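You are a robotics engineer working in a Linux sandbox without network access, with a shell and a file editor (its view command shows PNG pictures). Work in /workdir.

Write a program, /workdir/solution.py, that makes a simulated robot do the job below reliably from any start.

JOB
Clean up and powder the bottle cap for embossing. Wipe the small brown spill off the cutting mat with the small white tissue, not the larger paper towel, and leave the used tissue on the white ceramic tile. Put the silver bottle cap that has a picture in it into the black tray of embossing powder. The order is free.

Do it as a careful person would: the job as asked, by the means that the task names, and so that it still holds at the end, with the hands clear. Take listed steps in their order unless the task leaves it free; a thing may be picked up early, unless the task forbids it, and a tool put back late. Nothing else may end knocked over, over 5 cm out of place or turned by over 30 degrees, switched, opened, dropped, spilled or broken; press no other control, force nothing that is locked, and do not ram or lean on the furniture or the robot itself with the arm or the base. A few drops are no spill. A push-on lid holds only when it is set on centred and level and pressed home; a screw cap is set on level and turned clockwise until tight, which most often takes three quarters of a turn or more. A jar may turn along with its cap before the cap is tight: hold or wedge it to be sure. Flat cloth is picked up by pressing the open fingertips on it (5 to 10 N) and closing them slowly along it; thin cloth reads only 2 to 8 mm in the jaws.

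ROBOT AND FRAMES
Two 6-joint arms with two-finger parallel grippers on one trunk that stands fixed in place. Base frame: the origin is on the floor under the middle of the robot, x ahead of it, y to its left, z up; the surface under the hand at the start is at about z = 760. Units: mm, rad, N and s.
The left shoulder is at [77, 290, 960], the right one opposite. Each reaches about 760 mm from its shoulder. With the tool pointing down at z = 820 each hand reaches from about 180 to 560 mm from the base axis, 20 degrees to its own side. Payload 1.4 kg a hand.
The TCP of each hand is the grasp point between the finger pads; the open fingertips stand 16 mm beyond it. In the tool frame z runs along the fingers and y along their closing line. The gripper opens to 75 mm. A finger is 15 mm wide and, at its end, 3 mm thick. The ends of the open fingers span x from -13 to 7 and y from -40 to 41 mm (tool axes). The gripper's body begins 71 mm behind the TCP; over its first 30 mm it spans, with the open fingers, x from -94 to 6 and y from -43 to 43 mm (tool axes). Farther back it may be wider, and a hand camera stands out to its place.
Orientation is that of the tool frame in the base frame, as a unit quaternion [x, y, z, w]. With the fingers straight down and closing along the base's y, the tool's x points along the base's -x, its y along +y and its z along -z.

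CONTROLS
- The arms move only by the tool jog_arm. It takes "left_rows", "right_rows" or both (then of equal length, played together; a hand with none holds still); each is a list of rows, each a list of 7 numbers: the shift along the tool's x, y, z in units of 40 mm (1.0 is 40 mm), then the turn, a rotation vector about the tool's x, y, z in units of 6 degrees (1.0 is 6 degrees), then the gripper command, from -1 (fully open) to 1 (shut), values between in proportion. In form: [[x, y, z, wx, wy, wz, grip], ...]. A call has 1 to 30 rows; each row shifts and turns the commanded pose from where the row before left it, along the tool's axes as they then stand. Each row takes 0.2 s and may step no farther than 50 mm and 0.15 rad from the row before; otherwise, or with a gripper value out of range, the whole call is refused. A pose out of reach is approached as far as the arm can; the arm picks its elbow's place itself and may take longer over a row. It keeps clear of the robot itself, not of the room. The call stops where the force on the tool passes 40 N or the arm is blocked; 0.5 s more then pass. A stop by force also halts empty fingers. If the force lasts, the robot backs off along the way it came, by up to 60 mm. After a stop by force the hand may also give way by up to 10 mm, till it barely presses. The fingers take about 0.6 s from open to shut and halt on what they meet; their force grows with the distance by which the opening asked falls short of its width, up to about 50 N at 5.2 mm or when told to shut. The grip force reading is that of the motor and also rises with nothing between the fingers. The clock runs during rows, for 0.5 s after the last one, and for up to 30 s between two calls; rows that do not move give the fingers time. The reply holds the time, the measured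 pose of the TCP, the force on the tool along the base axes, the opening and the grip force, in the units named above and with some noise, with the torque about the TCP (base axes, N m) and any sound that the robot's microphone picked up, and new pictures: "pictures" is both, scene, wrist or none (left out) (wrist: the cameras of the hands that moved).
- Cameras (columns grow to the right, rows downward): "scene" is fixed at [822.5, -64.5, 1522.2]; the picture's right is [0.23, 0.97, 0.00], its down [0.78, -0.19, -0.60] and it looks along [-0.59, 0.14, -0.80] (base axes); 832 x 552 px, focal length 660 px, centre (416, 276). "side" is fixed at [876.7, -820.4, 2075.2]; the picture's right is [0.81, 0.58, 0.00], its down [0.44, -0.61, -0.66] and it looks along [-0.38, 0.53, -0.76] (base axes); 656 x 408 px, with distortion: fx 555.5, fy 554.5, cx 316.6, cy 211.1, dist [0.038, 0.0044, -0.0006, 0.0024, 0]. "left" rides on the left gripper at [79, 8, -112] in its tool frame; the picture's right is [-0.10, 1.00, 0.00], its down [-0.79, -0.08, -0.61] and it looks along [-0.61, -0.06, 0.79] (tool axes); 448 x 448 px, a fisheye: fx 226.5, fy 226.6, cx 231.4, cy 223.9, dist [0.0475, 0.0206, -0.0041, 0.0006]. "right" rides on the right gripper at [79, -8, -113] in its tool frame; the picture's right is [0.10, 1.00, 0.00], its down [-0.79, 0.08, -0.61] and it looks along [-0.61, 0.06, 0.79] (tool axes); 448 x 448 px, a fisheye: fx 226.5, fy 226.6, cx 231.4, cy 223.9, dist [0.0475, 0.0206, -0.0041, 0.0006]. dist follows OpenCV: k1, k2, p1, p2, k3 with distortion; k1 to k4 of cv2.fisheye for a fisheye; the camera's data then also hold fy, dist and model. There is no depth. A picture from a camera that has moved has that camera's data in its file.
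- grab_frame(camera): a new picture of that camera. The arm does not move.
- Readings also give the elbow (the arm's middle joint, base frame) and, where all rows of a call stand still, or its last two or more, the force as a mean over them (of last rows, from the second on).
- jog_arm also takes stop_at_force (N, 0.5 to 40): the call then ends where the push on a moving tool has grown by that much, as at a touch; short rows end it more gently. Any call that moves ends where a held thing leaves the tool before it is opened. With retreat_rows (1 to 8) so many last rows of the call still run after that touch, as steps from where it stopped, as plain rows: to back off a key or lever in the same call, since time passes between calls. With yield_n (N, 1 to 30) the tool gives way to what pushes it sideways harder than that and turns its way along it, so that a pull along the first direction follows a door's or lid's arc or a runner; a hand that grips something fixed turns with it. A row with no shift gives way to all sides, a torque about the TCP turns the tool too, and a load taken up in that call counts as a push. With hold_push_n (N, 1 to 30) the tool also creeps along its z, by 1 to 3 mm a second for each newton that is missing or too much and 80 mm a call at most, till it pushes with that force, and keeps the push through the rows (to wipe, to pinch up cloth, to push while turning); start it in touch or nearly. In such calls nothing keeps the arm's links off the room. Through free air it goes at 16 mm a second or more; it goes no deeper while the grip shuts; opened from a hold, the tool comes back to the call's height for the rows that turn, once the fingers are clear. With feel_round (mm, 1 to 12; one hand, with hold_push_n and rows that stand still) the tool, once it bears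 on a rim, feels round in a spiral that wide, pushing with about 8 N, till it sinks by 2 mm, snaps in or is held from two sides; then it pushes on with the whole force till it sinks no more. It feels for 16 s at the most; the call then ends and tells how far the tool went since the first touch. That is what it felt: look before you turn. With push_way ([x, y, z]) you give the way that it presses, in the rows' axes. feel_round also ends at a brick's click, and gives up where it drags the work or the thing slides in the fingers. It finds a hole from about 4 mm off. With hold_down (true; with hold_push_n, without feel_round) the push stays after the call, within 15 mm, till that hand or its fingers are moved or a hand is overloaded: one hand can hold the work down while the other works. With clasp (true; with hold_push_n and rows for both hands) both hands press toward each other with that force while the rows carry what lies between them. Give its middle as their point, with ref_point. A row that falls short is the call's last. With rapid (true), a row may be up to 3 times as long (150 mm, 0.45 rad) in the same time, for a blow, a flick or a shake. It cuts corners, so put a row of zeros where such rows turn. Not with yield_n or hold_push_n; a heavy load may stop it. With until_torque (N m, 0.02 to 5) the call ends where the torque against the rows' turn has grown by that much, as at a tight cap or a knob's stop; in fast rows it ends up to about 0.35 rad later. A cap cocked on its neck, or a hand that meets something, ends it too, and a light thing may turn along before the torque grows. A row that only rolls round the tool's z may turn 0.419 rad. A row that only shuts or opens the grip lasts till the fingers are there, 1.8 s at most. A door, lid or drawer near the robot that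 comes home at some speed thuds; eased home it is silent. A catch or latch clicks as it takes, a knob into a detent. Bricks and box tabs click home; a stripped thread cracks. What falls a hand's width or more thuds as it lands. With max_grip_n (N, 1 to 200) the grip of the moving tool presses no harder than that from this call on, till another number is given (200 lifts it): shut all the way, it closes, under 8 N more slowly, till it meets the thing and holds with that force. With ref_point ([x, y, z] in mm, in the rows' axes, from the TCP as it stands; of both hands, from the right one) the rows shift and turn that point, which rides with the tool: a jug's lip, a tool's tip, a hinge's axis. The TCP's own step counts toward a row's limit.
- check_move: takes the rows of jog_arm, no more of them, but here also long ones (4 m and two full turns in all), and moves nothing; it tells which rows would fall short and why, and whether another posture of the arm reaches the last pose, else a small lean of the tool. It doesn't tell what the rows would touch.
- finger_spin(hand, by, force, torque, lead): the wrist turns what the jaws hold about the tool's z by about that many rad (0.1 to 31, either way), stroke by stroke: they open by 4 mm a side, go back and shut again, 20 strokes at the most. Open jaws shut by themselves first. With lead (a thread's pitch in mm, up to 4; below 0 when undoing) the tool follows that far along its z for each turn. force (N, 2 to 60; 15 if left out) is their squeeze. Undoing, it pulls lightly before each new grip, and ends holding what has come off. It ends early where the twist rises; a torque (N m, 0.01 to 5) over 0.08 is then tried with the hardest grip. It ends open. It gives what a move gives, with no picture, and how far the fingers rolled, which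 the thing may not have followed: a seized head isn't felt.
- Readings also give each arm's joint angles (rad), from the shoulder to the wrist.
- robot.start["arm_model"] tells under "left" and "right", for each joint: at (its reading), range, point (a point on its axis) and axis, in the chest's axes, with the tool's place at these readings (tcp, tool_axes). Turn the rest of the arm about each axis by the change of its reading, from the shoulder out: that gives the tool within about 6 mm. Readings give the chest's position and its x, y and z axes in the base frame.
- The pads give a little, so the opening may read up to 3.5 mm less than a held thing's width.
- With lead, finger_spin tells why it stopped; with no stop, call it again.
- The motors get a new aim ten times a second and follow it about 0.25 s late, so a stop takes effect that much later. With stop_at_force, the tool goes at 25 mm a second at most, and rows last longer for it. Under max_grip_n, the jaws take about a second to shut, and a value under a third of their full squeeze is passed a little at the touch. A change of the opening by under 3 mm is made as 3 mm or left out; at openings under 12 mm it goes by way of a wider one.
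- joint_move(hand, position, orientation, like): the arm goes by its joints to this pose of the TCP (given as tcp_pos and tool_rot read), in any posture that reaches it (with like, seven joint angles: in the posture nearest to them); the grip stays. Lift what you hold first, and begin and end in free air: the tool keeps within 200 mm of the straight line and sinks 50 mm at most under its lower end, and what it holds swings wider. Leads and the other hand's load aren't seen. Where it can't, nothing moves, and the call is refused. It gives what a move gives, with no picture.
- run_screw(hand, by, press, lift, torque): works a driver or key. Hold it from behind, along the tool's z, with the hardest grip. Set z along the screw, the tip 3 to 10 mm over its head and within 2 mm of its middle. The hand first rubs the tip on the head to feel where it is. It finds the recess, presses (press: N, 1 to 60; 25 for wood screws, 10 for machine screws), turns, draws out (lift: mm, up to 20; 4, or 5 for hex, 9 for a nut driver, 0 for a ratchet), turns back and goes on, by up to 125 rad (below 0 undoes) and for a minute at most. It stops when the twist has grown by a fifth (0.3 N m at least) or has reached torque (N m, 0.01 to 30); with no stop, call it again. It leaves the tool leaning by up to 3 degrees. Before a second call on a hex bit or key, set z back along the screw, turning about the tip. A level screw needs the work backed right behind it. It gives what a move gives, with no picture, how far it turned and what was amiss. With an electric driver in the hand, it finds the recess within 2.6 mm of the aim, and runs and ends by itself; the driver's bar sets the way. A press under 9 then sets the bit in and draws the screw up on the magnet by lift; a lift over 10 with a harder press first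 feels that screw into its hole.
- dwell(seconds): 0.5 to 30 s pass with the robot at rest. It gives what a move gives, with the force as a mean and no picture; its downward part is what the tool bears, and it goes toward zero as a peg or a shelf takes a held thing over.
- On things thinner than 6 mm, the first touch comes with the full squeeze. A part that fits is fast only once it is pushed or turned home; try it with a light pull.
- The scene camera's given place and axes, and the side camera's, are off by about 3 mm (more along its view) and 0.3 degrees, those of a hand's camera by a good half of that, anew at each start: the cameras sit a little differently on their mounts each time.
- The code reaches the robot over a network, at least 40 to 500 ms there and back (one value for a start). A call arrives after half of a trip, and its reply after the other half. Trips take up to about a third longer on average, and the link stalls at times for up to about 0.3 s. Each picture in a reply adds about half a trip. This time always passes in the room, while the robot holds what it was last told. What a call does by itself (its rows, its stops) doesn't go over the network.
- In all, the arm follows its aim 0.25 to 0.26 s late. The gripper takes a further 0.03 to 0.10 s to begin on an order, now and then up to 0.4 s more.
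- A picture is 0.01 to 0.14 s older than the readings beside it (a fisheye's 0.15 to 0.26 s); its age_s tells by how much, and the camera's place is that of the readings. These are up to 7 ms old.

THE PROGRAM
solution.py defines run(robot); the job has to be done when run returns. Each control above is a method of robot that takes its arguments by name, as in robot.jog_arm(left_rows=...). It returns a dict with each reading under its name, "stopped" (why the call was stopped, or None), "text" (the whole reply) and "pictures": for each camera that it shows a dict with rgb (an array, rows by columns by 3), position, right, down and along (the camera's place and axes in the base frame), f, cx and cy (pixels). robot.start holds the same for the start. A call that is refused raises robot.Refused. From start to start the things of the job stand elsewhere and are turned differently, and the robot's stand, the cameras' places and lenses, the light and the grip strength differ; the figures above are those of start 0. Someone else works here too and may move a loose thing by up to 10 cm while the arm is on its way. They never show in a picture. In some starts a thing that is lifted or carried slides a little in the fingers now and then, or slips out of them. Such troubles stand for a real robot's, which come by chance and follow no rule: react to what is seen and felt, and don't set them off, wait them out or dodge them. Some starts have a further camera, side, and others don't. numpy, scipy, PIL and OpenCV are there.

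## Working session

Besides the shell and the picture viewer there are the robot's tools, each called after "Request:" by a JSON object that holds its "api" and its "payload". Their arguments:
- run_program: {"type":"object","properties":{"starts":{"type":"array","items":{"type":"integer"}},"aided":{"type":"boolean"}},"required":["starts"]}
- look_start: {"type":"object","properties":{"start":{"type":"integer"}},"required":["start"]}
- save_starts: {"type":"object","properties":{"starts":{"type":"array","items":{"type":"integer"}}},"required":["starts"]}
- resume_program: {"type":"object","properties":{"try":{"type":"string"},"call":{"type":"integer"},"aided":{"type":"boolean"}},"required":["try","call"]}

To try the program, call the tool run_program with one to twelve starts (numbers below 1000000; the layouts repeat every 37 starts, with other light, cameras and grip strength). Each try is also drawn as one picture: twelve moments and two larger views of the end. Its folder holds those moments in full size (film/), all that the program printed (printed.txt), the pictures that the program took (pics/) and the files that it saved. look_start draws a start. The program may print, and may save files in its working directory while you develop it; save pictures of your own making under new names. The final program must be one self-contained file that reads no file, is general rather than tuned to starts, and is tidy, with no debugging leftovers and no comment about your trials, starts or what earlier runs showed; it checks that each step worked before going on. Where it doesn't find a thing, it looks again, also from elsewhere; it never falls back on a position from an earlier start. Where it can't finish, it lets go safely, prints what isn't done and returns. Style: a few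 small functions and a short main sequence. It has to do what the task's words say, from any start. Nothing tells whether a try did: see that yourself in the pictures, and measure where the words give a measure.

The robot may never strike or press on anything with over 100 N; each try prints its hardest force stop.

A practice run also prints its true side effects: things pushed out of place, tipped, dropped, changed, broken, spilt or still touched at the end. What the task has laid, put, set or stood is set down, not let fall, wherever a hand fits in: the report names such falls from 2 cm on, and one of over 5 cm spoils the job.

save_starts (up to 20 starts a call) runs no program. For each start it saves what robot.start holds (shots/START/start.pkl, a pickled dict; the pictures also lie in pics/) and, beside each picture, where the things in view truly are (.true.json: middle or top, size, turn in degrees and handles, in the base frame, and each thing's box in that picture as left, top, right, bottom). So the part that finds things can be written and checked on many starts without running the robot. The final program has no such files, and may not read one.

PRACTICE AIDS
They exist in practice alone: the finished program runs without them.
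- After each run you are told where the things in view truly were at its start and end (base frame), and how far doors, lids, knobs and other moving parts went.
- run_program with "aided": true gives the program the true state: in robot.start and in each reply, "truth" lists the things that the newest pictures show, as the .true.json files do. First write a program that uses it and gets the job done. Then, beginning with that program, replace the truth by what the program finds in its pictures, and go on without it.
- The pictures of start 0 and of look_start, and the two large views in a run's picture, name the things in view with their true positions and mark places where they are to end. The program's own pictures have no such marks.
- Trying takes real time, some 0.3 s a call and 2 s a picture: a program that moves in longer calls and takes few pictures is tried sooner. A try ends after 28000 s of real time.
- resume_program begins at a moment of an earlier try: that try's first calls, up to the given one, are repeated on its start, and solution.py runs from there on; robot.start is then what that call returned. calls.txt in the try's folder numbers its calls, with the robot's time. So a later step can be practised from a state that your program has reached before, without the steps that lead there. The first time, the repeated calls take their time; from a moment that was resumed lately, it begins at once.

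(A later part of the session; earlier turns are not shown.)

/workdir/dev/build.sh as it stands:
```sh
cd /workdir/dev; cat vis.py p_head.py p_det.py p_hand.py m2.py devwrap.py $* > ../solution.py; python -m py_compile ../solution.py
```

```bash
cd /workdir/dev; cat m2.py
```

```text
# ---------------------------------------------------------------- looking, picking and placing

def nearest(hands, point):
    """The hand nearest to a place; the other one makes way."""
    hand, other = sorted(hands, key=lambda hand: hand.reach(point))
    other.park()
    return hand


def overview(hands, camera="scene"):
    """A picture of a fixed camera, with the arms out of its way."""
    for hand in hands:
        hand.park()
    return hands[0].robot.grab_frame(camera=camera)["pictures"][camera]


def views(hands):
    """New pictures of the desk: from the fixed cameras first, then from the hands."""
    for camera in ("scene", "side"):
        if camera in hands[0].robot.start["pictures"]:
            yield overview(hands, camera)
    for x, y in LOOKOUTS:
        point = np.array([x, y, MAT_Z])
        hand = nearest(hands, point)
        hand.travel(point, 130)
        yield hand.look()


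def locate(hands, thing, align=True):
    """Look for a thing from close by: where it last was, then wherever a search of the desk suggests."""
    for guess in itertools.chain([thing], (thing.find(pic, MIDDLE, ANYWHERE) for pic in views(hands))):
        if guess and guess.at is not None and min(hand.reach(guess.at) for hand in hands) < 690:
            hand = nearest(hands, guess.at)
            hand.travel(guess.at + 30 * (hand.base - guess.at) / hand.reach(guess.at), 120)
            pic = hand.look(align)
            found = thing.find(pic, guess.at, CLOSE)
            if found:
                thing.at, found.pic = found.at, pic
                return found
    raise Trouble(f"the {thing.name} was not found")


def plan_grip(hands, at, goal):
    """The hand and twist with room for the fingers, an upright grip and, if it can be, reach for the goal."""
    tall = tall_things(overview(hands), at)

    def cost(option):
        hand, twist = option
        lean, cramped = hand.lean_for(at, twist), np.sum(tall * footprint(hand.frame_for(at, twist)))
        leaning = max(lean, min(hand.lean_for(goal), 40)) + 0.3 * lean + 10 * max(lean - 45, 0)
        return cramped / 15 + leaning + 0.05 * abs(twist)

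    return min(itertools.product(hands, range(-60, 61, 15)), key=cost)


def approach(hand, thing, twist):
    """Come down over a thing, watching it, and rest the fingertips on the mat on either side of its middle."""
    hand.travel(thing.at, CARRY, twist, gap=thing.opening)
    for height in (60, 34):
        hand.go(level(thing.at, MAT_Z + height), hand.frame_for(thing.at, twist), 8)
        found = thing.find(hand.look(), thing.at, 40)
        if not found or apart(found.at, thing.at) > 25:
            raise Trouble(f"the {thing.name} is no longer where it was")
        thing.at = level(found.at, MAT_Z)
    slid = apart(thing.at, hand.gripped_at)
    if 2 < slid < 45:  # a grip that misses pushes the thing to the side where the fingers should have been
        hand.grip_offset += 2 * (thing.at - hand.gripped_at) / slid
    for height, within in ((18, 8), (6, 3)):
        hand.go(thing.at + hand.grip_offset + height * UP, hand.frame_for(thing.at, twist), within)
    hand.press(thing.depth)


def pick(hands, thing, goal):
    """Find a thing, close the fingers of the best hand on it slowly, and lift it."""
    hand, twist = plan_grip(hands, locate(hands, thing).at, goal)
    approach(hand, thing, twist)
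    hand.gripped_at, thing.find = thing.at, thing.find_handled
    for force in thing.squeezes:
        hand.jog(gap=thing.shut, rows=int((hand.gap - thing.shut) / 3.1), rest=3, max_grip_n=force)
        hand.held = thing
    hand.jog((thing.depth + 10) * UP)
    hand.rise()
    return hand


def set_down(hand, at):
    """Lower what the hand holds onto a place, let go of it and rise."""
    frame, thing = hand.frame_for(at), hand.held
    for height, within in ((40, 10), (20, 8), (8, 5), (0, 3)):
        hand.go(at + (thing.hangs + height) * UP, frame, within)
    hand.held, thing.at = None, at
    hand.jog(gap=thing.release, rows=8, rest=2)
    hand.go(at + 45 * UP, frame, 8)


def put(hand, place):
    """Carry the held thing up to its place, make sure where that is now, and set it down there."""
    for aside, height in ((place.aside, CARRY), (0, CARRY), (0, 130), (0, CARRY)):
        ray = place.at - hand.base
        turn = np.copysign(aside, np.cross(ray, hand.tip - hand.base)[2])
        hand.travel(hand.base + Rotation.from_euler("z", turn, degrees=True).apply(ray), height, -2.5 * turn)
        found = place.find(hand.look(align=False), place.at, CLOSE)
        if found:
            moved, place.at = apart(found.at, place.at), found.at
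            if moved < 25:
                return set_down(hand, level(place.at, place.surface))
    raise Trouble(f"the {place.name} is no longer where it was")


# ---------------------------------------------------------------- the job

def measure(hand, spill):
    """Look at the spill from just beyond it, where the held tissue hides none of it."""
    hand.travel(spill.at + 30 * (spill.at - hand.base) / hand.reach(spill.at), 85)
    return stain(hand.look(), spill.at)


def wipe(hand, spill):
    """Dab, wipe to and fro with the fingertips clear of the mat, and dab again, till only a thin film shows."""
    brown, at = measure(hand, spill)
    spill.brown = np.maximum(spill.brown, brown)
    for lower in (0, 2, 4):
        frame, low = hand.frame_for(at), at + (3 - lower) * UP
        hand.go(at + 30 * UP, frame)
        hand.look()
        hand.go(low + 8 * UP, frame, 4)
        hand.go(low, frame, 3)
        hand.robot.dwell(seconds=12)
        for aside in (0, 25, -25, 25, -25, 0):
            hand.go(low + aside * frame[:, 1] + 6 * UP, frame, 4, step=4)
        hand.go(low, frame, 3)
        hand.robot.dwell(seconds=15)
        brown, at = measure(hand, spill)
        spill.gone = np.all(brown < [0.45, 0.36] * spill.brown)
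        if spill.gone:
            return


def shed(hand, tile):
    """A wet tissue may cling to a finger: pin it on the tile with the other one and open the jaws, till it stays."""
    at = level(tile.at, TILE_Z)
    frame = hand.frame_for(at)
    for sign in (1, -1) * 4:
        if tissue_offset(hand.look(align=False), at) < 22:
            return
        side = sign * frame[:, 1]
        rolled = Rotation.from_rotvec(0.35 * np.cross(UP, side)).as_matrix() @ frame
        hand.go(at + 14 * side + 22 * UP, rolled, 6, gap=12)
        hand.go(at + 8 * UP, rolled, 4)
        hand.press(8)
        hand.jog(-18 * sign * rolled[:, 1] - 8 * UP, gap=48, rows=9, rest=2)
        hand.jog(22 * UP)
        hand.go(at + 45 * UP, frame, 8)


def clean_up(hands, spill, tissue, tile):
    """Whether the used tissue lies on the tile; if not, wipe the spill with it and bring it there."""
    if tissue_offset(locate(hands, tile, align=False).pic, tile.at) < 35 and np.any(spill.brown):
        return True
    if spill.at is None:
        locate(hands, spill)
    hand = pick(hands, tissue, tile.at)
    if not spill.gone:
        wipe(hand, spill)
    put(hand, tile)
    shed(hand, tile)


def powder_cap(hands, cap, tray):
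    """Whether the cap lies in the tray; if not, bring it there, or to where the other hand can take it."""
    if bears_cap(locate(hands, tray, align=False).pic, tray.at):
        return True
    room = find_room(overview(hands), MIDDLE, 80)
    hand = pick(hands, cap, tray.at)
    if hand.lean_for(tray.at) < 40:
        put(hand, tray)
    else:
        hand.travel(room, CARRY)
        hand.look()
        set_down(hand, room)


def withdraw(hands):
    for hand in hands:
        hand.park()
    return True


def persist(step, hands, *things):
    """Repeat a step till it finds its work done; what a failed try leaves in a hand is put back first."""
    for _ in range(TRIES):
        try:
            for hand in hands:
                if hand.held:
                    hand.travel(hand.gripped_at, CARRY)
                    set_down(hand, hand.gripped_at)
            if step(hands, *things):
                return True
        except (Trouble, hands[0].robot.Refused) as trouble:
            print(f"Trying again: {trouble}")
    return False


def make_chart(hands):
    chart = overview(hands)
    for hand in hands:
        hand.chart = chart
    return True


def things():
    """What the job is about: how each thing is found, and how it is gripped or what is set down on it."""
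    spill = SimpleNamespace(name="spill", find=find_spill, at=None, brown=0, gone=False)
    tile = SimpleNamespace(name="tile", find=find_tile, at=None, surface=TILE_Z, aside=0)
    tray = SimpleNamespace(name="tray", find=find_tray, at=None, surface=POWDER_Z, aside=15)
    tissue = SimpleNamespace(name="tissue", find=find_tissue, find_handled=find_handled_tissue, at=None,
                             opening=24, depth=18, shut=1.0, squeezes=[200], thinnest=0.5, hangs=11, release=40)
    cap = SimpleNamespace(name="cap", find=find_cap, find_handled=find_handled_cap, at=None,
                          opening=45, depth=14, shut=0.0, squeezes=[4, 15], thinnest=24, hangs=2, release=48)
    return spill, tissue, tile, cap, tray


def run(robot):
    hands = [Hand(robot, name) for name in ("left", "right")]
    spill, tissue, tile, cap, tray = things()
    if not persist(make_chart, hands):
        return print("Not done: anything, for the arms do not move out of the camera's view.")
    if not persist(clean_up, hands, spill, tissue, tile):
        print("Not done: the used tissue is not on the tile.")
    if not spill.gone:
        print("Not done: the spill is not wiped off.")
    if not persist(powder_cap, hands, cap, tray):
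        print("Not done: the cap is not in the tray.")
    if not persist(withdraw, hands):
        print("Not done: the hands are not clear.")
```

```bash
cd /workdir/dev; cat devwrap.py; cat ev.sh; cat full.py; ls ../runs | tail -20
```

```text
# ---- development logging (not part of the final program)
import pickle, traceback
np.set_printoptions(precision=1, suppress=True, linewidth=200)
LOG = []; TXT = open('log.txt', 'w')
def log(*a): print(*a, file=TXT, flush=True)
def angles(R):
    a = Rotation.from_matrix(R @ np.diag([-1, 1, -1.])).as_euler('ZXY', degrees=True); return np.array([a[0], -a[2], a[1]])
import sys
def _who():
    f = sys._getframe(2); n = []
    while f and f.f_code.co_name not in ('run',) and len(n) < 2:
        if f.f_code.co_name not in ('go', '_m', '_g', '<genexpr>', '<lambda>', '_s'): n.append(f.f_code.co_name[:9])
        f = f.f_back
    return '/'.join(n[::-1])
_jog, _look, _go = Hand.jog, Hand.look, Hand.go
def _g(s, point, *a, **k):
    s._goal = point
    try: return _go(s, point, *a, **k)
    finally: s._goal = None
def _m(s, *a, **k):
    try: return _jog(s, *a, **k)
    finally: _ml(s)
def _ml(s):
    g = getattr(s, '_goal', None)
    log(f"    {s.name[0]} {_who():19s} t={s.reading['time']:.0f} at", s.tip, angles(s.frame), 'off', '-' if g is None else s.tip - g, 'F', s.read('wrist_force'), 'gap', s.read('finger_gap'), s.read('gripper_force'), s.reading['stopped'] or '', *[f'!{k}: {v}' for k, v in s.reading.items() if 'reach' in k or 'short' in k or 'sound' in k or 'clear' in k])
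def _l(s, *a, **k):
    pic = _look(s, *a, **k)
    LOG.append((_who(), s.name, s.tip, s.frame, {'pictures': {s.name: pic}, s.name + '_tcp_pos': s.read('tcp_pos')}))
    log(f"#{len(LOG):<3d}{s.name[0]} {_who():19s} look at", s.tip, angles(s.frame), 'match %.2f %.2f err' % getattr(s, "match", (-1, -1)), s.shift_error, Rotation.from_matrix(s.turn_error).as_rotvec(degrees=True))
    return pic
Hand.jog, Hand.look, Hand.go = _m, _l, _g
_fit = Hand.fit
def _f(s, *a):
    r = _fit(s, *a); s.match = (r[0], 0); return r
Hand.fit = _f
_print = print
def print(*a, **k):
    if not k: log('TROUBLE', *a)
    _print(*a, **k)
def _spy(name, show):
    f = globals()[name]
    def _s(*a, **k):
        r = f(*a, **k); show(r, *a); return r
    globals()[name] = _s
_spy('locate', lambda r, h, t: log('found', t.name, r.at))
_spy('plan_grip', lambda r, h, at, g: log('PLAN', r[0].name, r[1], at))
_spy('approach', lambda r, h, t, w: (log('target', t.name, t.at, 'lead %.1f' % ((t.at - h.tip) @ np.cross(h.frame[:, 1], UP)), 'lean %.0f' % angles(h.frame)[1], 'offset', h.grip_offset), h.look(False)))
_spy('stain', lambda r, *a: log('RES', len(LOG), '%d %.2f' % tuple(r[0])))
_spy('tissue_offset', lambda r, *a: log('cream %.0f' % r))
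_spy('bears_cap', lambda r, *a: log('red', r))
_spy('find_tray', lambda r, p, n, reach: log('tray', r and r.at - n))
_spy('overview', lambda r, h, c='scene': LOG.append(('chart', c, None, None, {'pictures': {c: r}})))
_run = run
def run(robot):
    try: _run(robot)
    except Exception: log(traceback.format_exc()); raise
    finally: pickle.dump(LOG, open('log.pkl', 'wb'))
# events of a run
for d in /workdir/runs/$1_start*; do echo "== ${d##*/}: $(grep -hE '^(RES|TROUBLE|cream|red|Traceback|target)' $d/log.txt | sed -E "s@ \[[^]]*\] lead@ lead@; s@ offset.*@@; s@TROUBLE Trying again:@!!@" | cut -c1-70 | tr '\n' '|' | cut -c1-${2:-400})"; done
from cam import *
import sys
ims=[]
for a in sys.argv[2:]:
    s,ks=a.split(':')
    L=pickle.load(open(f'../runs/{sys.argv[1]}_start{s}/log.pkl','rb'))
    for k in ks.split(','):
        tag,n,p,R,r=L[int(k)-1]
        im=r['pictures'][n]['rgb']
        im=cv2.resize(im,(416,276)) if n in('scene','side') else im[20:296,16:432].copy()
        cv2.putText(im,f'{s}:{k} {tag}',(3,18),0,0.5,(255,255,0),1); ims.append(im)
save('h.png',grid(ims,3))
043_start26
044_start26
045_start17
045_start2
045_start21
045_start29
045_start34
045_start36
045_start40
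045_start51
046_start2
046_start3
047_start3
048_start2
049_start2
050_start2
051_start2
052_start2
053_start2
054_start2
```

```bash
cd /workdir/dev; sed -i "s/, 'offset', h.grip_offset), h.look(False)))/, 'offset', h.grip_offset),))/" devwrap.py; grep -n "_spy('approach'" devwrap.py; sh build.sh; wc -l ../solution.py
```

```text
49:_spy('approach', lambda r, h, t, w: (log('target', t.name, t.at, 'lead %.1f' % ((t.at - h.tip) @ np.cross(h.frame[:, 1], UP)), 'lean %.0f' % angles(h.frame)[1], 'offset', h.grip_offset),))
711 ../solution.py
```

Request:
{"api": "run_program", "payload": {"starts": [111,112,114,115,116,117,118,119,120,121,122,123]}}

```text
start 111: the program ran to its end; ended at 350 s after 148 calls; force stops 0; side effects: none; picture: runs/055_start111/film.png
truly, at the start (base frame, mm): small tissue middle [565.0, -39.0, 763.0], its own corners [[529.0, -29.0, 762.0], [546.0, -71.0, 762.0], [601.0, -49.0, 762.0], [585.0, -7.0, 762.0]], 100% lying open; ceramic tile top [300.0, -100.0, 767.0], turned -93.0 degrees; picture bottle cap middle [523.0, 26.0, 764.0], turned -7.0 degrees; powder tray middle [466.0, 165.0, 783.0], turned -1.0 degrees; ceramic tile middle [300.0, -100.0, 763.0], turned -90.0 degrees; punch lever middle [588.0, -222.0, 797.0], turned to -0.0 degrees (shut 0.0, open 14.0); circle punch middle [583.0, -193.0, 787.0], turned 78.0 degrees; tweezers middle [478.0, -408.0, 764.0], turned 0.0 degrees; tweezers leaf middle [480.0, -414.0, 764.0], turned to -0.0 degrees (shut 0.0, open 5.0); blank bottle cap middle [637.0, -222.0, 776.0], turned -90.0 degrees; wooden block middle [670.0, -236.0, 768.0], turned -12.0 degrees
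truly, at the end (base frame, mm): small tissue middle [315.0, -106.0, 770.0], its own corners [[299.0, -111.0, 767.0], [319.0, -112.0, 767.0], [326.0, -106.0, 773.0], [321.0, -85.0, 767.0]], 35% lying open; ceramic tile top [300.0, -100.0, 767.0], turned -93.0 degrees; picture bottle cap middle [456.0, 157.0, 774.0], turned -6.0 degrees; powder tray middle [466.0, 165.0, 783.0], turned -1.0 degrees
truly, parts that move: punch lever turns from 0 (shut) to 14 (open) degrees: -0 at the start, -0 to -0 on the way, -0 at the end; tweezers leaf turns from 0 (shut) to 5 (open) degrees: -0 at the start, -0 to -0 on the way, -0 at the end; heat tool switch slides from 0 (shut) to 12 (open) mm: 0 at the start, 0 to 0 on the way, 0 at the end; lighter safety switch slides from 0 (shut) to 5 (open) mm: 0 at the start, 0 to 0 on the way, 0 at the end
Trying again: the cap is no longer where it was

start 112: the program ran to its end; ended at 253 s after 120 calls; force stops 0; side effects: none; picture: runs/055_start112/film.png
truly, at the start (base frame, mm): small tissue middle [565.0, -39.0, 763.0], its own corners [[529.0, -29.0, 762.0], [546.0, -71.0, 762.0], [601.0, -49.0, 762.0], [585.0, -7.0, 762.0]], 100% lying open; ceramic tile top [300.0, -100.0, 767.0], turned -93.0 degrees; picture bottle cap middle [564.0, 98.0, 764.0], turned 133.0 degrees; powder tray middle [473.0, 301.0, 783.0], turned 25.0 degrees; ceramic tile middle [300.0, -100.0, 763.0], turned -90.0 degrees; circle punch middle [583.0, -193.0, 787.0], turned 78.0 degrees; punch lever middle [588.0, -222.0, 797.0], turned to -0.0 degrees (shut 0.0, open 14.0); ink pad lid middle [662.0, 2.0, 775.0], turned 59.0 degrees; embossing ink pad middle [662.0, 2.0, 768.0], turned 59.0 degrees
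truly, at the end (base frame, mm): small tissue middle [300.0, -102.0, 769.0], its own corners [[283.0, -106.0, 767.0], [294.0, -121.0, 767.0], [316.0, -91.0, 768.0], [319.0, -93.0, 767.0]], 23% lying open; ceramic tile top [300.0, -100.0, 767.0], turned -93.0 degrees; picture bottle cap middle [469.0, 292.0, 774.0], turned 153.0 degrees; powder tray middle [473.0, 301.0, 783.0], turned 25.0 degrees
truly, parts that move: punch lever turns from 0 (shut) to 14 (open) degrees: -0 at the start, -0 to -0 on the way, -0 at the end; tweezers leaf turns from 0 (shut) to 5 (open) degrees: -0 at the start, -0 to -0 on the way, -0 at the end; heat tool switch slides from 0 (shut) to 12 (open) mm: 0 at the start, 0 to 0 on the way, 0 at the end; lighter safety switch slides from 0 (shut) to 5 (open) mm: 0 at the start, 0 to 0 on the way, 0 at the end; lighter trigger slides from 0 (shut) to 8 (open) mm: -0 at the start, -0 to -0 on the way, -0 at the end

start 114: the program ran to its end; ended at 348 s after 167 calls; force stops 0; side effects: none; picture: runs/055_start114/film.png
truly, at the start (base frame, mm): small tissue middle [565.0, -39.0, 763.0], its own corners [[529.0, -29.0, 762.0], [546.0, -71.0, 762.0], [601.0, -49.0, 762.0], [585.0, -7.0, 762.0]], 100% lying open; ceramic tile top [300.0, -100.0, 767.0], turned -93.0 degrees; picture bottle cap middle [569.0, 52.0, 764.0], turned 103.0 degrees; powder tray middle [494.0, 290.0, 783.0], turned 6.0 degrees; ceramic tile middle [300.0, -100.0, 763.0], turned -90.0 degrees; punch lever middle [589.0, -222.0, 797.0], turned to -0.0 degrees (shut 0.0, open 14.0); circle punch middle [583.0, -193.0, 787.0], turned 78.0 degrees; teaspoon middle [502.0, 470.0, 768.0], turned 0.0 degrees
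truly, at the end (base frame, mm): small tissue middle [299.0, -98.0, 770.0], its own corners [[290.0, -102.0, 767.0], [287.0, -110.0, 767.0], [313.0, -94.0, 767.0], [312.0, -86.0, 767.0]], 26% lying open; ceramic tile top [300.0, -100.0, 767.0], turned -93.0 degrees; picture bottle cap middle [488.0, 276.0, 774.0], turned 133.0 degrees; powder tray middle [494.0, 290.0, 783.0], turned 6.0 degrees; tea light middle [460.0, -620.0, 772.0], turned -90.0 degrees
truly, parts that move: punch lever turns from 0 (shut) to 14 (open) degrees: -0 at the start, -0 to -0 on the way, -0 at the end; tweezers leaf turns from 0 (shut) to 5 (open) degrees: -0 at the start, -0 to -0 on the way, -0 at the end; heat tool switch slides from 0 (shut) to 12 (open) mm: 0 at the start, 0 to 0 on the way, 0 at the end; lighter safety switch slides from 0 (shut) to 5 (open) mm: 0 at the start, 0 to 0 on the way, 0 at the end; lighter trigger slides from 0 (shut) to 8 (open) mm: -0 at the start, -0 to -0 on the way, -0 at the end
Trying again: the cap is not in the fingers
Trying again: the cap is no longer where it was

start 115: the program ran to its end; ended at 319 s after 126 calls; force stops 0; side effects: none; picture: runs/055_start115/film.png
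truly, at the start (base frame, mm): small tissue middle [615.0, -139.0, 763.0], its own corners [[579.0, -129.0, 762.0], [596.0, -171.0, 762.0], [651.0, -149.0, 762.0], [635.0, -107.0, 762.0]], 100% lying open; ceramic tile top [350.0, -200.0, 767.0], turned -93.0 degrees; picture bottle cap middle [618.0, -24.0, 764.0], turned -93.0 degrees; powder tray middle [542.0, 111.0, 783.0], turned 139.0 degrees; ceramic tile middle [350.0, -200.0, 763.0], turned -90.0 degrees; circle punch middle [633.0, -293.0, 787.0], turned 78.0 degrees; punch lever middle [638.0, -322.0, 797.0], turned to -0.0 degrees (shut 0.0, open 14.0)
truly, at the end (base frame, mm): small tissue middle [354.0, -208.0, 770.0], its own corners [[343.0, -222.0, 769.0], [345.0, -223.0, 775.0], [367.0, -200.0, 771.0], [370.0, -199.0, 767.0]], 28% lying open; ceramic tile top [350.0, -200.0, 767.0], turned -93.0 degrees; picture bottle cap middle [538.0, 111.0, 774.0], turned -79.0 degrees; powder tray middle [542.0, 111.0, 783.0], turned 139.0 degrees
truly, parts that move: punch lever turns from 0 (shut) to 14 (open) degrees: -0 at the start, -0 to -0 on the way, -0 at the end; tweezers leaf turns from 0 (shut) to 5 (open) degrees: -0 at the start, -0 to -0 on the way, -0 at the end; lighter safety switch slides from 0 (shut) to 5 (open) mm: 0 at the start, 0 to 0 on the way, 0 at the end; lighter trigger slides from 0 (shut) to 8 (open) mm: -0 at the start, -0 to -0 on the way, -0 at the end

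start 116: the program ran to its end; ended at 338 s after 171 calls; force stops 0; side effects: none; picture: runs/055_start116/film.png
truly, at the start (base frame, mm): small tissue middle [565.0, -139.0, 763.0], its own corners [[529.0, -129.0, 762.0], [546.0, -171.0, 762.0], [601.0, -149.0, 762.0], [585.0, -107.0, 762.0]], 100% lying open; ceramic tile top [300.0, -200.0, 767.0], turned -93.0 degrees; picture bottle cap middle [550.0, -178.0, 764.0], turned 56.0 degrees; powder tray middle [529.0, 149.0, 783.0], turned 95.0 degrees; ceramic tile middle [300.0, -200.0, 763.0], turned -90.0 degrees; circle punch middle [583.0, -293.0, 787.0], turned 78.0 degrees; punch lever middle [588.0, -322.0, 797.0], turned to -0.0 degrees (shut 0.0, open 14.0); blank bottle cap middle [637.0, -322.0, 776.0], turned -90.0 degrees; ink pad lid middle [662.0, -98.0, 775.0], turned 59.0 degrees; tweezers middle [478.0, -508.0, 764.0], turned 0.0 degrees; embossing ink pad middle [662.0, -98.0, 768.0], turned 59.0 degrees; teaspoon middle [502.0, 370.0, 768.0], turned 0.0 degrees
truly, at the end (base frame, mm): small tissue middle [309.0, -213.0, 769.0], its own corners [[314.0, -228.0, 767.0], [316.0, -215.0, 767.0], [308.0, -193.0, 767.0], [301.0, -204.0, 767.0]], 18% lying open; ceramic tile top [300.0, -200.0, 767.0], turned -93.0 degrees; picture bottle cap middle [523.0, 138.0, 774.0], turned 95.0 degrees; powder tray middle [529.0, 149.0, 783.0], turned 95.0 degrees
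truly, parts that move: punch lever turns from 0 (shut) to 14 (open) degrees: -0 at the start, -0 to -0 on the way, -0 at the end; tweezers leaf turns from 0 (shut) to 5 (open) degrees: -0 at the start, -0 to -0 on the way, -0 at the end; heat tool switch slides from 0 (shut) to 12 (open) mm: 0 at the start, 0 to 0 on the way, 0 at the end; lighter safety switch slides from 0 (shut) to 5 (open) mm: 0 at the start, 0 to 0 on the way, 0 at the end; lighter trigger slides from 0 (shut) to 8 (open) mm: -0 at the start, -0 to -0 on the way, -0 at the end

start 117: the program ran to its end; ended at 605 s after 295 calls; force stops 0; side effects: none; picture: runs/055_start117/film.png
truly, at the start (base frame, mm): small tissue middle [565.0, -38.0, 763.0], its own corners [[529.0, -29.0, 762.0], [546.0, -71.0, 763.0], [601.0, -47.0, 762.0], [584.0, -6.0, 762.0]], 100% lying open; ceramic tile top [300.0, -100.0, 767.0], turned -93.0 degrees; picture bottle cap middle [574.0, -75.0, 764.0], turned -139.0 degrees; powder tray middle [469.0, 235.0, 783.0], turned 166.0 degrees; ceramic tile middle [300.0, -100.0, 763.0], turned -90.0 degrees; punch lever middle [588.0, -222.0, 797.0], turned to -0.0 degrees (shut 0.0, open 14.0); circle punch middle [583.0, -193.0, 787.0], turned 78.0 degrees; tweezers middle [478.0, -408.0, 764.0], turned 0.0 degrees; tweezers leaf middle [480.0, -414.0, 764.0], turned to -0.0 degrees (shut 0.0, open 5.0); ink pad lid middle [662.0, 2.0, 775.0], turned 59.0 degrees; embossing ink pad middle [662.0, 2.0, 768.0], turned 59.0 degrees; wooden block middle [670.0, -236.0, 768.0], turned -12.0 degrees
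truly, at the end (base frame, mm): small tissue middle [293.0, -104.0, 769.0], its own corners [[302.0, -90.0, 767.0], [278.0, -93.0, 767.0], [304.0, -118.0, 770.0], [297.0, -115.0, 767.0]], 29% lying open; ceramic tile top [300.0, -100.0, 767.0], turned -93.0 degrees; picture bottle cap middle [574.0, -75.0, 764.0], turned -139.0 degrees; powder tray middle [469.0, 235.0, 783.0], turned 166.0 degrees
truly, parts that move: punch lever turns from 0 (shut) to 14 (open) degrees: -0 at the start, -0 to -0 on the way, -0 at the end; tweezers leaf turns from 0 (shut) to 5 (open) degrees: -0 at the start, -0 to -0 on the way, -0 at the end; heat tool switch slides from 0 (shut) to 12 (open) mm: 0 at the start, 0 to 0 on the way, 0 at the end; lighter safety switch slides from 0 (shut) to 5 (open) mm: 0 at the start, 0 to 0 on the way, 0 at the end; lighter trigger slides from 0 (shut) to 8 (open) mm: -0 at the start, -0 to -0 on the way, -0 at the end
Trying again: the cap is no longer where it was
Trying again: the cap is no longer where it was
Trying again: the cap is no longer where it was
Trying again: the cap is no longer where it was
Trying again: the cap is no longer where it was
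Trying again: the cap is no longer where it was
Trying again: the cap is no longer where it was
Trying again: the cap is no longer where it was
Trying again: the cap is no longer where it was
Trying again: the cap is no longer where it was
Not done: the cap is not in the tray.

start 118: the program ran to its end; ended at 253 s after 120 calls; force stops 0; side effects: none; picture: runs/055_start118/film.png
truly, at the start (base frame, mm): small tissue middle [565.0, -89.0, 763.0], its own corners [[529.0, -79.0, 762.0], [546.0, -121.0, 762.0], [601.0, -99.0, 762.0], [585.0, -57.0, 762.0]], 100% lying open; ceramic tile top [300.0, -150.0, 767.0], turned -93.0 degrees; picture bottle cap middle [548.0, -15.0, 764.0], turned 6.0 degrees; powder tray middle [463.0, 224.0, 783.0], turned -88.0 degrees; ceramic tile middle [300.0, -150.0, 763.0], turned -90.0 degrees; circle punch middle [583.0, -243.0, 787.0], turned 78.0 degrees; punch lever middle [588.0, -272.0, 797.0], turned to -0.0 degrees (shut 0.0, open 14.0); blank bottle cap middle [637.0, -272.0, 776.0], turned -90.0 degrees; tweezers middle [478.0, -458.0, 764.0], turned 0.0 degrees; ink pad lid middle [662.0, -48.0, 775.0], turned 59.0 degrees; tweezers leaf middle [480.0, -464.0, 764.0], turned to -0.0 degrees (shut 0.0, open 5.0); embossing ink pad middle [662.0, -48.0, 768.0], turned 59.0 degrees
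truly, at the end (base frame, mm): small tissue middle [306.0, -149.0, 769.0], its own corners [[295.0, -161.0, 767.0], [300.0, -167.0, 767.0], [320.0, -143.0, 768.0], [324.0, -148.0, 767.0]], 33% lying open; ceramic tile top [300.0, -150.0, 767.0], turned -93.0 degrees; picture bottle cap middle [463.0, 216.0, 774.0], turned 30.0 degrees; powder tray middle [463.0, 224.0, 783.0], turned -88.0 degrees
truly, parts that move: punch lever turns from 0 (shut) to 14 (open) degrees: -0 at the start, -0 to -0 on the way, -0 at the end; tweezers leaf turns from 0 (shut) to 5 (open) degrees: -0 at the start, -0 to -0 on the way, -0 at the end; heat tool switch slides from 0 (shut) to 12 (open) mm: 0 at the start, 0 to 0 on the way, 0 at the end; lighter safety switch slides from 0 (shut) to 5 (open) mm: 0 at the start, 0 to 0 on the way, 0 at the end; lighter trigger slides from 0 (shut) to 8 (open) mm: -0 at the start, -0 to -0 on the way, -0 at the end

start 119: the program ran to its end; ended at 269 s after 131 calls; force stops 0; side effects: none; picture: runs/055_start119/film.png
truly, at the start (base frame, mm): small tissue middle [565.0, -89.0, 763.0], its own corners [[529.0, -79.0, 762.0], [546.0, -121.0, 762.0], [601.0, -99.0, 762.0], [585.0, -57.0, 762.0]], 100% lying open; ceramic tile top [300.0, -150.0, 767.0], turned -93.0 degrees; picture bottle cap middle [535.0, 70.0, 764.0], turned -95.0 degrees; powder tray middle [470.0, 241.0, 783.0], turned 121.0 degrees; ceramic tile middle [300.0, -150.0, 763.0], turned -90.0 degrees; teaspoon middle [502.0, 420.0, 768.0], turned 0.0 degrees; circle punch middle [583.0, -243.0, 787.0], turned 78.0 degrees; punch lever middle [588.0, -272.0, 797.0], turned to -0.0 degrees (shut 0.0, open 14.0)
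truly, at the end (base frame, mm): small tissue middle [304.0, -157.0, 770.0], its own corners [[295.0, -164.0, 767.0], [311.0, -166.0, 767.0], [314.0, -146.0, 769.0], [311.0, -142.0, 767.0]], 23% lying open; ceramic tile top [300.0, -150.0, 767.0], turned -93.0 degrees; picture bottle cap middle [465.0, 243.0, 774.0], turned -79.0 degrees; powder tray middle [470.0, 241.0, 783.0], turned 121.0 degrees; tea light middle [460.0, -670.0, 772.0], turned -90.0 degrees
truly, parts that move: punch lever turns from 0 (shut) to 14 (open) degrees: -0 at the start, -0 to -0 on the way, -0 at the end; tweezers leaf turns from 0 (shut) to 5 (open) degrees: -0 at the start, -0 to -0 on the way, -0 at the end; heat tool switch slides from 0 (shut) to 12 (open) mm: 0 at the start, 0 to 0 on the way, 0 at the end; lighter safety switch slides from 0 (shut) to 5 (open) mm: 0 at the start, 0 to 0 on the way, 0 at the end; lighter trigger slides from 0 (shut) to 8 (open) mm: -0 at the start, -0 to -0 on the way, -0 at the end

start 120: the program ran to its end; ended at 346 s after 128 calls; force stops 0; side effects: none; picture: runs/055_start120/film.png
truly, at the start (base frame, mm): small tissue middle [565.0, -139.0, 763.0], its own corners [[529.0, -129.0, 762.0], [546.0, -171.0, 762.0], [601.0, -149.0, 762.0], [585.0, -107.0, 762.0]], 100% lying open; ceramic tile top [300.0, -200.0, 767.0], turned -93.0 degrees; picture bottle cap middle [538.0, -173.0, 764.0], turned 48.0 degrees; powder tray middle [493.0, 101.0, 783.0], turned 112.0 degrees; ceramic tile middle [300.0, -200.0, 763.0], turned -90.0 degrees; punch lever middle [588.0, -322.0, 797.0], turned to -0.0 degrees (shut 0.0, open 14.0); circle punch middle [583.0, -293.0, 787.0], turned 78.0 degrees; tweezers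 middle [478.0, -508.0, 764.0], turned 0.0 degrees; tweezers leaf middle [480.0, -514.0, 764.0], turned to -0.0 degrees (shut 0.0, open 5.0); blank bottle cap middle [637.0, -322.0, 776.0], turned -90.0 degrees; wooden block middle [670.0, -336.0, 768.0], turned -12.0 degrees; ink pad lid middle [662.0, -98.0, 775.0], turned 59.0 degrees; embossing ink pad middle [662.0, -98.0, 768.0], turned 59.0 degrees
truly, at the end (base frame, mm): small tissue middle [302.0, -195.0, 770.0], its own corners [[276.0, -185.0, 773.0], [286.0, -213.0, 767.0], [316.0, -198.0, 767.0], [318.0, -190.0, 767.0]], 38% lying open; ceramic tile top [300.0, -200.0, 767.0], turned -93.0 degrees; picture bottle cap middle [479.0, 84.0, 774.0], turned 82.0 degrees; powder tray middle [493.0, 101.0, 783.0], turned 112.0 degrees
truly, parts that move: punch lever turns from 0 (shut) to 14 (open) degrees: -0 at the start, -0 to -0 on the way, -0 at the end; tweezers leaf turns from 0 (shut) to 5 (open) degrees: -0 at the start, -0 to -0 on the way, -0 at the end; heat tool switch slides from 0 (shut) to 12 (open) mm: 0 at the start, 0 to 0 on the way, 0 at the end; lighter safety switch slides from 0 (shut) to 5 (open) mm: 0 at the start, 0 to 0 on the way, 0 at the end; lighter trigger slides from 0 (shut) to 8 (open) mm: -0 at the start, -0 to -0 on the way, -0 at the end

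start 121: the program ran to its end; ended at 261 s after 129 calls; force stops 0; side effects: none; picture: runs/055_start121/film.png
truly, at the start (base frame, mm): small tissue middle [565.0, -139.0, 763.0], its own corners [[529.0, -129.0, 762.0], [546.0, -171.0, 762.0], [601.0, -149.0, 762.0], [585.0, -107.0, 762.0]], 100% lying open; ceramic tile top [300.0, -200.0, 767.0], turned -93.0 degrees; picture bottle cap middle [545.0, -175.0, 764.0], turned 119.0 degrees; powder tray middle [473.0, 168.0, 783.0], turned 49.0 degrees; ceramic tile middle [300.0, -200.0, 763.0], turned -90.0 degrees; punch lever middle [588.0, -322.0, 797.0], turned to -0.0 degrees (shut 0.0, open 14.0); circle punch middle [583.0, -293.0, 787.0], turned 78.0 degrees; tweezers middle [478.0, -508.0, 764.0], turned 0.0 degrees; tweezers leaf middle [480.0, -514.0, 764.0], turned to -0.0 degrees (shut 0.0, open 5.0); blank bottle cap middle [637.0, -322.0, 776.0], turned -90.0 degrees; wooden block middle [670.0, -336.0, 768.0], turned -12.0 degrees; ink pad lid middle [662.0, -98.0, 775.0], turned 59.0 degrees; embossing ink pad middle [662.0, -98.0, 768.0], turned 59.0 degrees
truly, at the end (base frame, mm): small tissue middle [304.0, -210.0, 769.0], its own corners [[286.0, -211.0, 767.0], [299.0, -221.0, 767.0], [322.0, -207.0, 767.0], [318.0, -197.0, 767.0]], 28% lying open; ceramic tile top [300.0, -200.0, 767.0], turned -93.0 degrees; picture bottle cap middle [463.0, 157.0, 774.0], turned 150.0 degrees; powder tray middle [473.0, 168.0, 783.0], turned 49.0 degrees
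truly, parts that move: punch lever turns from 0 (shut) to 14 (open) degrees: -0 at the start, -0 to -0 on the way, -0 at the end; tweezers leaf turns from 0 (shut) to 5 (open) degrees: -0 at the start, -0 to -0 on the way, -0 at the end; heat tool switch slides from 0 (shut) to 12 (open) mm: 0 at the start, 0 to 0 on the way, 0 at the end; lighter safety switch slides from 0 (shut) to 5 (open) mm: 0 at the start, 0 to 0 on the way, 0 at the end; lighter trigger slides from 0 (shut) to 8 (open) mm: -0 at the start, -0 to -0 on the way, -0 at the end

start 122: the program ran to its end; ended at 251 s after 121 calls; force stops 0; side effects: none; picture: runs/055_start122/film.png
truly, at the start (base frame, mm): small tissue middle [615.0, -39.0, 763.0], its own corners [[579.0, -29.0, 762.0], [596.0, -71.0, 762.0], [651.0, -49.0, 762.0], [635.0, -7.0, 762.0]], 100% lying open; ceramic tile top [350.0, -100.0, 767.0], turned -93.0 degrees; picture bottle cap middle [525.0, 86.0, 764.0], turned 19.0 degrees; powder tray middle [537.0, 297.0, 783.0], turned -172.0 degrees; ceramic tile middle [350.0, -100.0, 763.0], turned -90.0 degrees; punch lever middle [638.0, -222.0, 797.0], turned to -0.0 degrees (shut 0.0, open 14.0); circle punch middle [633.0, -193.0, 787.0], turned 78.0 degrees; teaspoon middle [552.0, 470.0, 768.0], turned 0.0 degrees; tweezers middle [528.0, -408.0, 764.0], turned 0.0 degrees; tweezers leaf middle [530.0, -414.0, 764.0], turned to -0.0 degrees (shut 0.0, open 5.0); blank bottle cap middle [687.0, -222.0, 776.0], turned -90.0 degrees
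truly, at the end (base frame, mm): small tissue middle [342.0, -89.0, 771.0], its own corners [[333.0, -106.0, 767.0], [349.0, -114.0, 767.0], [347.0, -76.0, 769.0], [340.0, -77.0, 767.0]], 26% lying open; ceramic tile top [350.0, -100.0, 767.0], turned -93.0 degrees; picture bottle cap middle [528.0, 293.0, 774.0], turned 43.0 degrees; powder tray middle [537.0, 297.0, 783.0], turned -172.0 degrees
truly, parts that move: punch lever turns from 0 (shut) to 14 (open) degrees: -0 at the start, -0 to -0 on the way, -0 at the end; tweezers leaf turns from 0 (shut) to 5 (open) degrees: -0 at the start, -0 to -0 on the way, -0 at the end; heat tool switch slides from 0 (shut) to 12 (open) mm: 0 at the start, 0 to 0 on the way, 0 at the end; lighter safety switch slides from 0 (shut) to 5 (open) mm: 0 at the start, 0 to 0 on the way, 0 at the end; lighter trigger slides from 0 (shut) to 8 (open) mm: -0 at the start, -0 to -0 on the way, -0 at the end

start 123: the program ran to its end; ended at 313 s after 130 calls; force stops 0; side effects: none; picture: runs/055_start123/film.png
truly, at the start (base frame, mm): small tissue middle [565.0, -89.0, 763.0], its own corners [[529.0, -79.0, 762.0], [546.0, -121.0, 762.0], [601.0, -99.0, 762.0], [585.0, -57.0, 762.0]], 100% lying open; ceramic tile top [300.0, -150.0, 767.0], turned -93.0 degrees; picture bottle cap middle [483.0, 54.0, 764.0], turned -156.0 degrees; powder tray middle [455.0, 223.0, 783.0], turned 78.0 degrees; ceramic tile middle [300.0, -150.0, 763.0], turned -90.0 degrees; circle punch middle [583.0, -243.0, 787.0], turned 78.0 degrees; teaspoon middle [502.0, 420.0, 768.0], turned 0.0 degrees; punch lever middle [588.0, -272.0, 797.0], turned to -0.0 degrees (shut 0.0, open 14.0); ink pad lid middle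 [662.0, -48.0, 775.0], turned 59.0 degrees
truly, at the end (base frame, mm): small tissue middle [304.0, -155.0, 770.0], its own corners [[290.0, -170.0, 767.0], [305.0, -167.0, 767.0], [316.0, -151.0, 767.0], [297.0, -140.0, 767.0]], 29% lying open; ceramic tile top [300.0, -150.0, 767.0], turned -93.0 degrees; picture bottle cap middle [445.0, 222.0, 774.0], turned -139.0 degrees; powder tray middle [455.0, 223.0, 783.0], turned 78.0 degrees
truly, parts that move: punch lever turns from 0 (shut) to 14 (open) degrees: -0 at the start, -0 to -0 on the way, -0 at the end; tweezers leaf turns from 0 (shut) to 5 (open) degrees: -0 at the start, -0 to -0 on the way, -0 at the end; heat tool switch slides from 0 (shut) to 12 (open) mm: 0 at the start, 0 to 0 on the way, 0 at the end; lighter safety switch slides from 0 (shut) to 5 (open) mm: 0 at the start, 0 to 0 on the way, 0 at the end; lighter trigger slides from 0 (shut) to 8 (open) mm: -0 at the start, -0 to -0 on the way, -0 at the end
```

```bash
cd /workdir/dev; sh ev.sh 055 300; grep -nE "^(#|found|PLAN|TROUBLE)" ../runs/055_start117/log.txt | sed -n 18,50p | cut -c1-170
```

```text
== 055_start111: cream inf|target tissue lead 0.1 lean 26|RES 11 714 1.40|RES 13 172 0.38|cream 33|cream 18|cream 17|red False|!! the cap is no longer where it was|red False|target cap lead 1.0 lean 21|red True|
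== 055_start112: cream inf|target tissue lead -2.3 lean 27|RES 11 733 1.39|RES 13 190 0.35|cream 2|cream 2|red False|target cap lead 1.5 lean 21|red True|
== 055_start114: cream inf|target tissue lead -0.8 lean 27|RES 11 648 1.23|RES 13 202 0.40|cream 5|cream 4|red False|target cap lead 2.1 lean 24|!! the cap is not in the fingers|red False|!! the cap is no longer where it was|red False|target cap lead 1.2 lean 21|red True|
== 055_start115: cream inf|target tissue lead -0.1 lean 29|RES 11 648 1.30|RES 13 183 0.38|cream 9|cream 10|red False|target cap lead 2.1 lean 40|red True|
== 055_start116: cream inf|target tissue lead -0.4 lean 22|RES 12 700 1.39|RES 14 181 0.39|cream 31|cream 17|cream 17|red False|target cap lead -0.1 lean 21|red False|target cap lead 1.1 lean 21|red True|
== 055_start117: cream inf|target tissue lead 0.7 lean 29|RES 11 721 1.38|RES 13 178 0.40|cream 32|cream 29|cream 6|cream 7|red False|!! the cap is no longer where it was|red False|!! the cap is no longer where it was|red False|!! the cap is no longer where it was|red False|!! the cap is no longer where it was|red F
== 055_start118: cream inf|target tissue lead -0.3 lean 22|RES 11 608 1.27|RES 13 192 0.38|cream 8|cream 8|red False|target cap lead 2.4 lean 29|red True|
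== 055_start119: cream inf|target tissue lead -2.0 lean 22|RES 11 641 1.29|RES 13 207 0.32|cream 30|cream 10|cream 8|red False|target cap lead 1.4 lean 21|red True|
== 055_start120: cream inf|target tissue lead 0.3 lean 21|RES 11 603 1.25|RES 13 139 0.39|cream 7|cream 6|red False|target cap lead 5.0 lean 20|red True|
== 055_start121: cream inf|target tissue lead 1.2 lean 21|RES 11 668 1.33|RES 13 209 0.31|cream 12|cream 12|red False|target cap lead 1.4 lean 21|red True|
== 055_start122: cream inf|target tissue lead -0.9 lean 39|RES 11 667 1.29|RES 13 173 0.38|cream 11|cream 10|red False|target cap lead 0.7 lean 21|red True|
== 055_start123: cream inf|target tissue lead -0.1 lean 23|RES 11 631 1.19|RES 13 206 0.35|cream 34|cream 9|cream 8|red False|target cap lead 0.5 lean 21|red True|
101:found tile [303.9 -94.5 767. ]
108:#20 l powder_ca/locate    look at [446.2 249.  884.9] [-7.7 20.3  0.7] match -1.00 -1.00 err [0. 0. 0.] [0. 0. 0.]
110:found tray [452.6 238.7 786. ]
116:#23 r pick/locate         look at [552.  -86.1 888.1] [23.3 22.  -0.1] match 0.80 0.00 err [ 7.4 10.  -0.5] [-1.  -3.2  0.8]
117:found cap [579. -68. 764.]
120:PLAN left -15 [579. -68. 764.]
124:#25 l pick/approach       look at [584.7 -69.2 830.1] [-51.3  44.5   3. ] match 0.74 0.00 err [ 3.8 -0.5  6.1] [ 0.2 -3.4 -0.9]
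126:#26 l pick/approach       look at [578.7 -70.7 795. ] [-50.7  42.4   0.4] match 0.77 0.00 err [ 3.6 -1.2  5.5] [ 0.1 -3.3 -1. ]
127:TROUBLE Trying again: the cap is no longer where it was
131:#27 l powder_ca/locate    look at [425.1 239.3 882.4] [-9.4 20.8 -1. ] match 0.77 0.00 err [ 3.6 -1.2  5.5] [ 0.1 -3.3 -1. ]
133:found tray [466.  238.5 786. ]
139:#29 r pick/locate         look at [552.4 -82.2 888. ] [23.3 21.9 -1. ] match 0.76 0.00 err [ 6.4  9.7 -0.7] [-1.8 -3.3  0.2]
140:found cap [579. -67. 764.]
143:PLAN left -15 [579. -67. 764.]
147:#31 l pick/approach       look at [578.6 -66.6 822. ] [-50.3  42.    0. ] match 0.76 0.00 err [ 3.9 -1.   5. ] [ 0.2 -3.4 -0.8]
149:#32 l pick/approach       look at [579.5 -71.4 798.6] [-50.7  42.6   0.1] match 0.77 0.00 err [ 4.5 -0.4  5.3] [ 0.1 -3.3 -0.9]
150:TROUBLE Trying again: the cap is no longer where it was
154:#33 l powder_ca/locate    look at [439.2 241.4 882.7] [-9.  20.5 -0.5] match 0.77 0.00 err [ 4.5 -0.4  5.3] [ 0.1 -3.3 -0.9]
156:found tray [466.7 240.2 786. ]
162:#35 r pick/locate         look at [551.9 -81.9 890.5] [24.1 22.2  0.5] match 0.78 0.00 err [ 6.2  9.7 -0.5] [-1.  -3.4  0.5]
163:found cap [578. -68. 764.]
166:PLAN left -15 [578. -68. 764.]
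170:#37 l pick/approach       look at [578.6 -67.9 821.4] [-50.4  41.8   0.2] match 0.75 0.00 err [ 3.8 -0.4  4.9] [ 0.3 -3.4 -0.8]
172:#38 l pick/approach       look at [580.8 -72.7 801.3] [-50.8  42.7   0.1] match 0.76 0.00 err [ 4.1 -0.3  5.2] [ 0.1 -3.4 -0.9]
173:TROUBLE Trying again: the cap is no longer where it was
177:#39 l powder_ca/locate    look at [439.3 240.4 884.6] [-9.  20.9 -0.4] match 0.76 0.00 err [ 4.1 -0.3  5.2] [ 0.1 -3.4 -0.9]
179:found tray [466.8 239.4 786. ]
185:#41 r pick/locate         look at [555.8 -84.1 892.2] [24.  22.2 -0.3] match 0.79 0.00 err [ 7.9  9.8 -0.2] [-0.9 -3.3  0.7]
186:found cap [578. -67. 764.]
189:PLAN left -15 [578. -67. 764.]
193:#43 l pick/approach       look at [577.9 -65.7 822.1] [-50.5  41.5  -0.1] match 0.76 0.00 err [ 4.2 -0.5  5.5] [ 0.1 -3.4 -0.9]
195:#44 l pick/approach       look at [579.  -69.9 798.4] [-50.8  42.7   0.1] match 0.76 0.00 err [ 4.6 -0.6  7.1] [-0.  -3.4 -1. ]
196:TROUBLE Trying again: the cap is no longer where it was
```

```bash
cd /workdir/dev; python full.py 055 117:23,25,26,31,32,38
```

```text
(no output)
```

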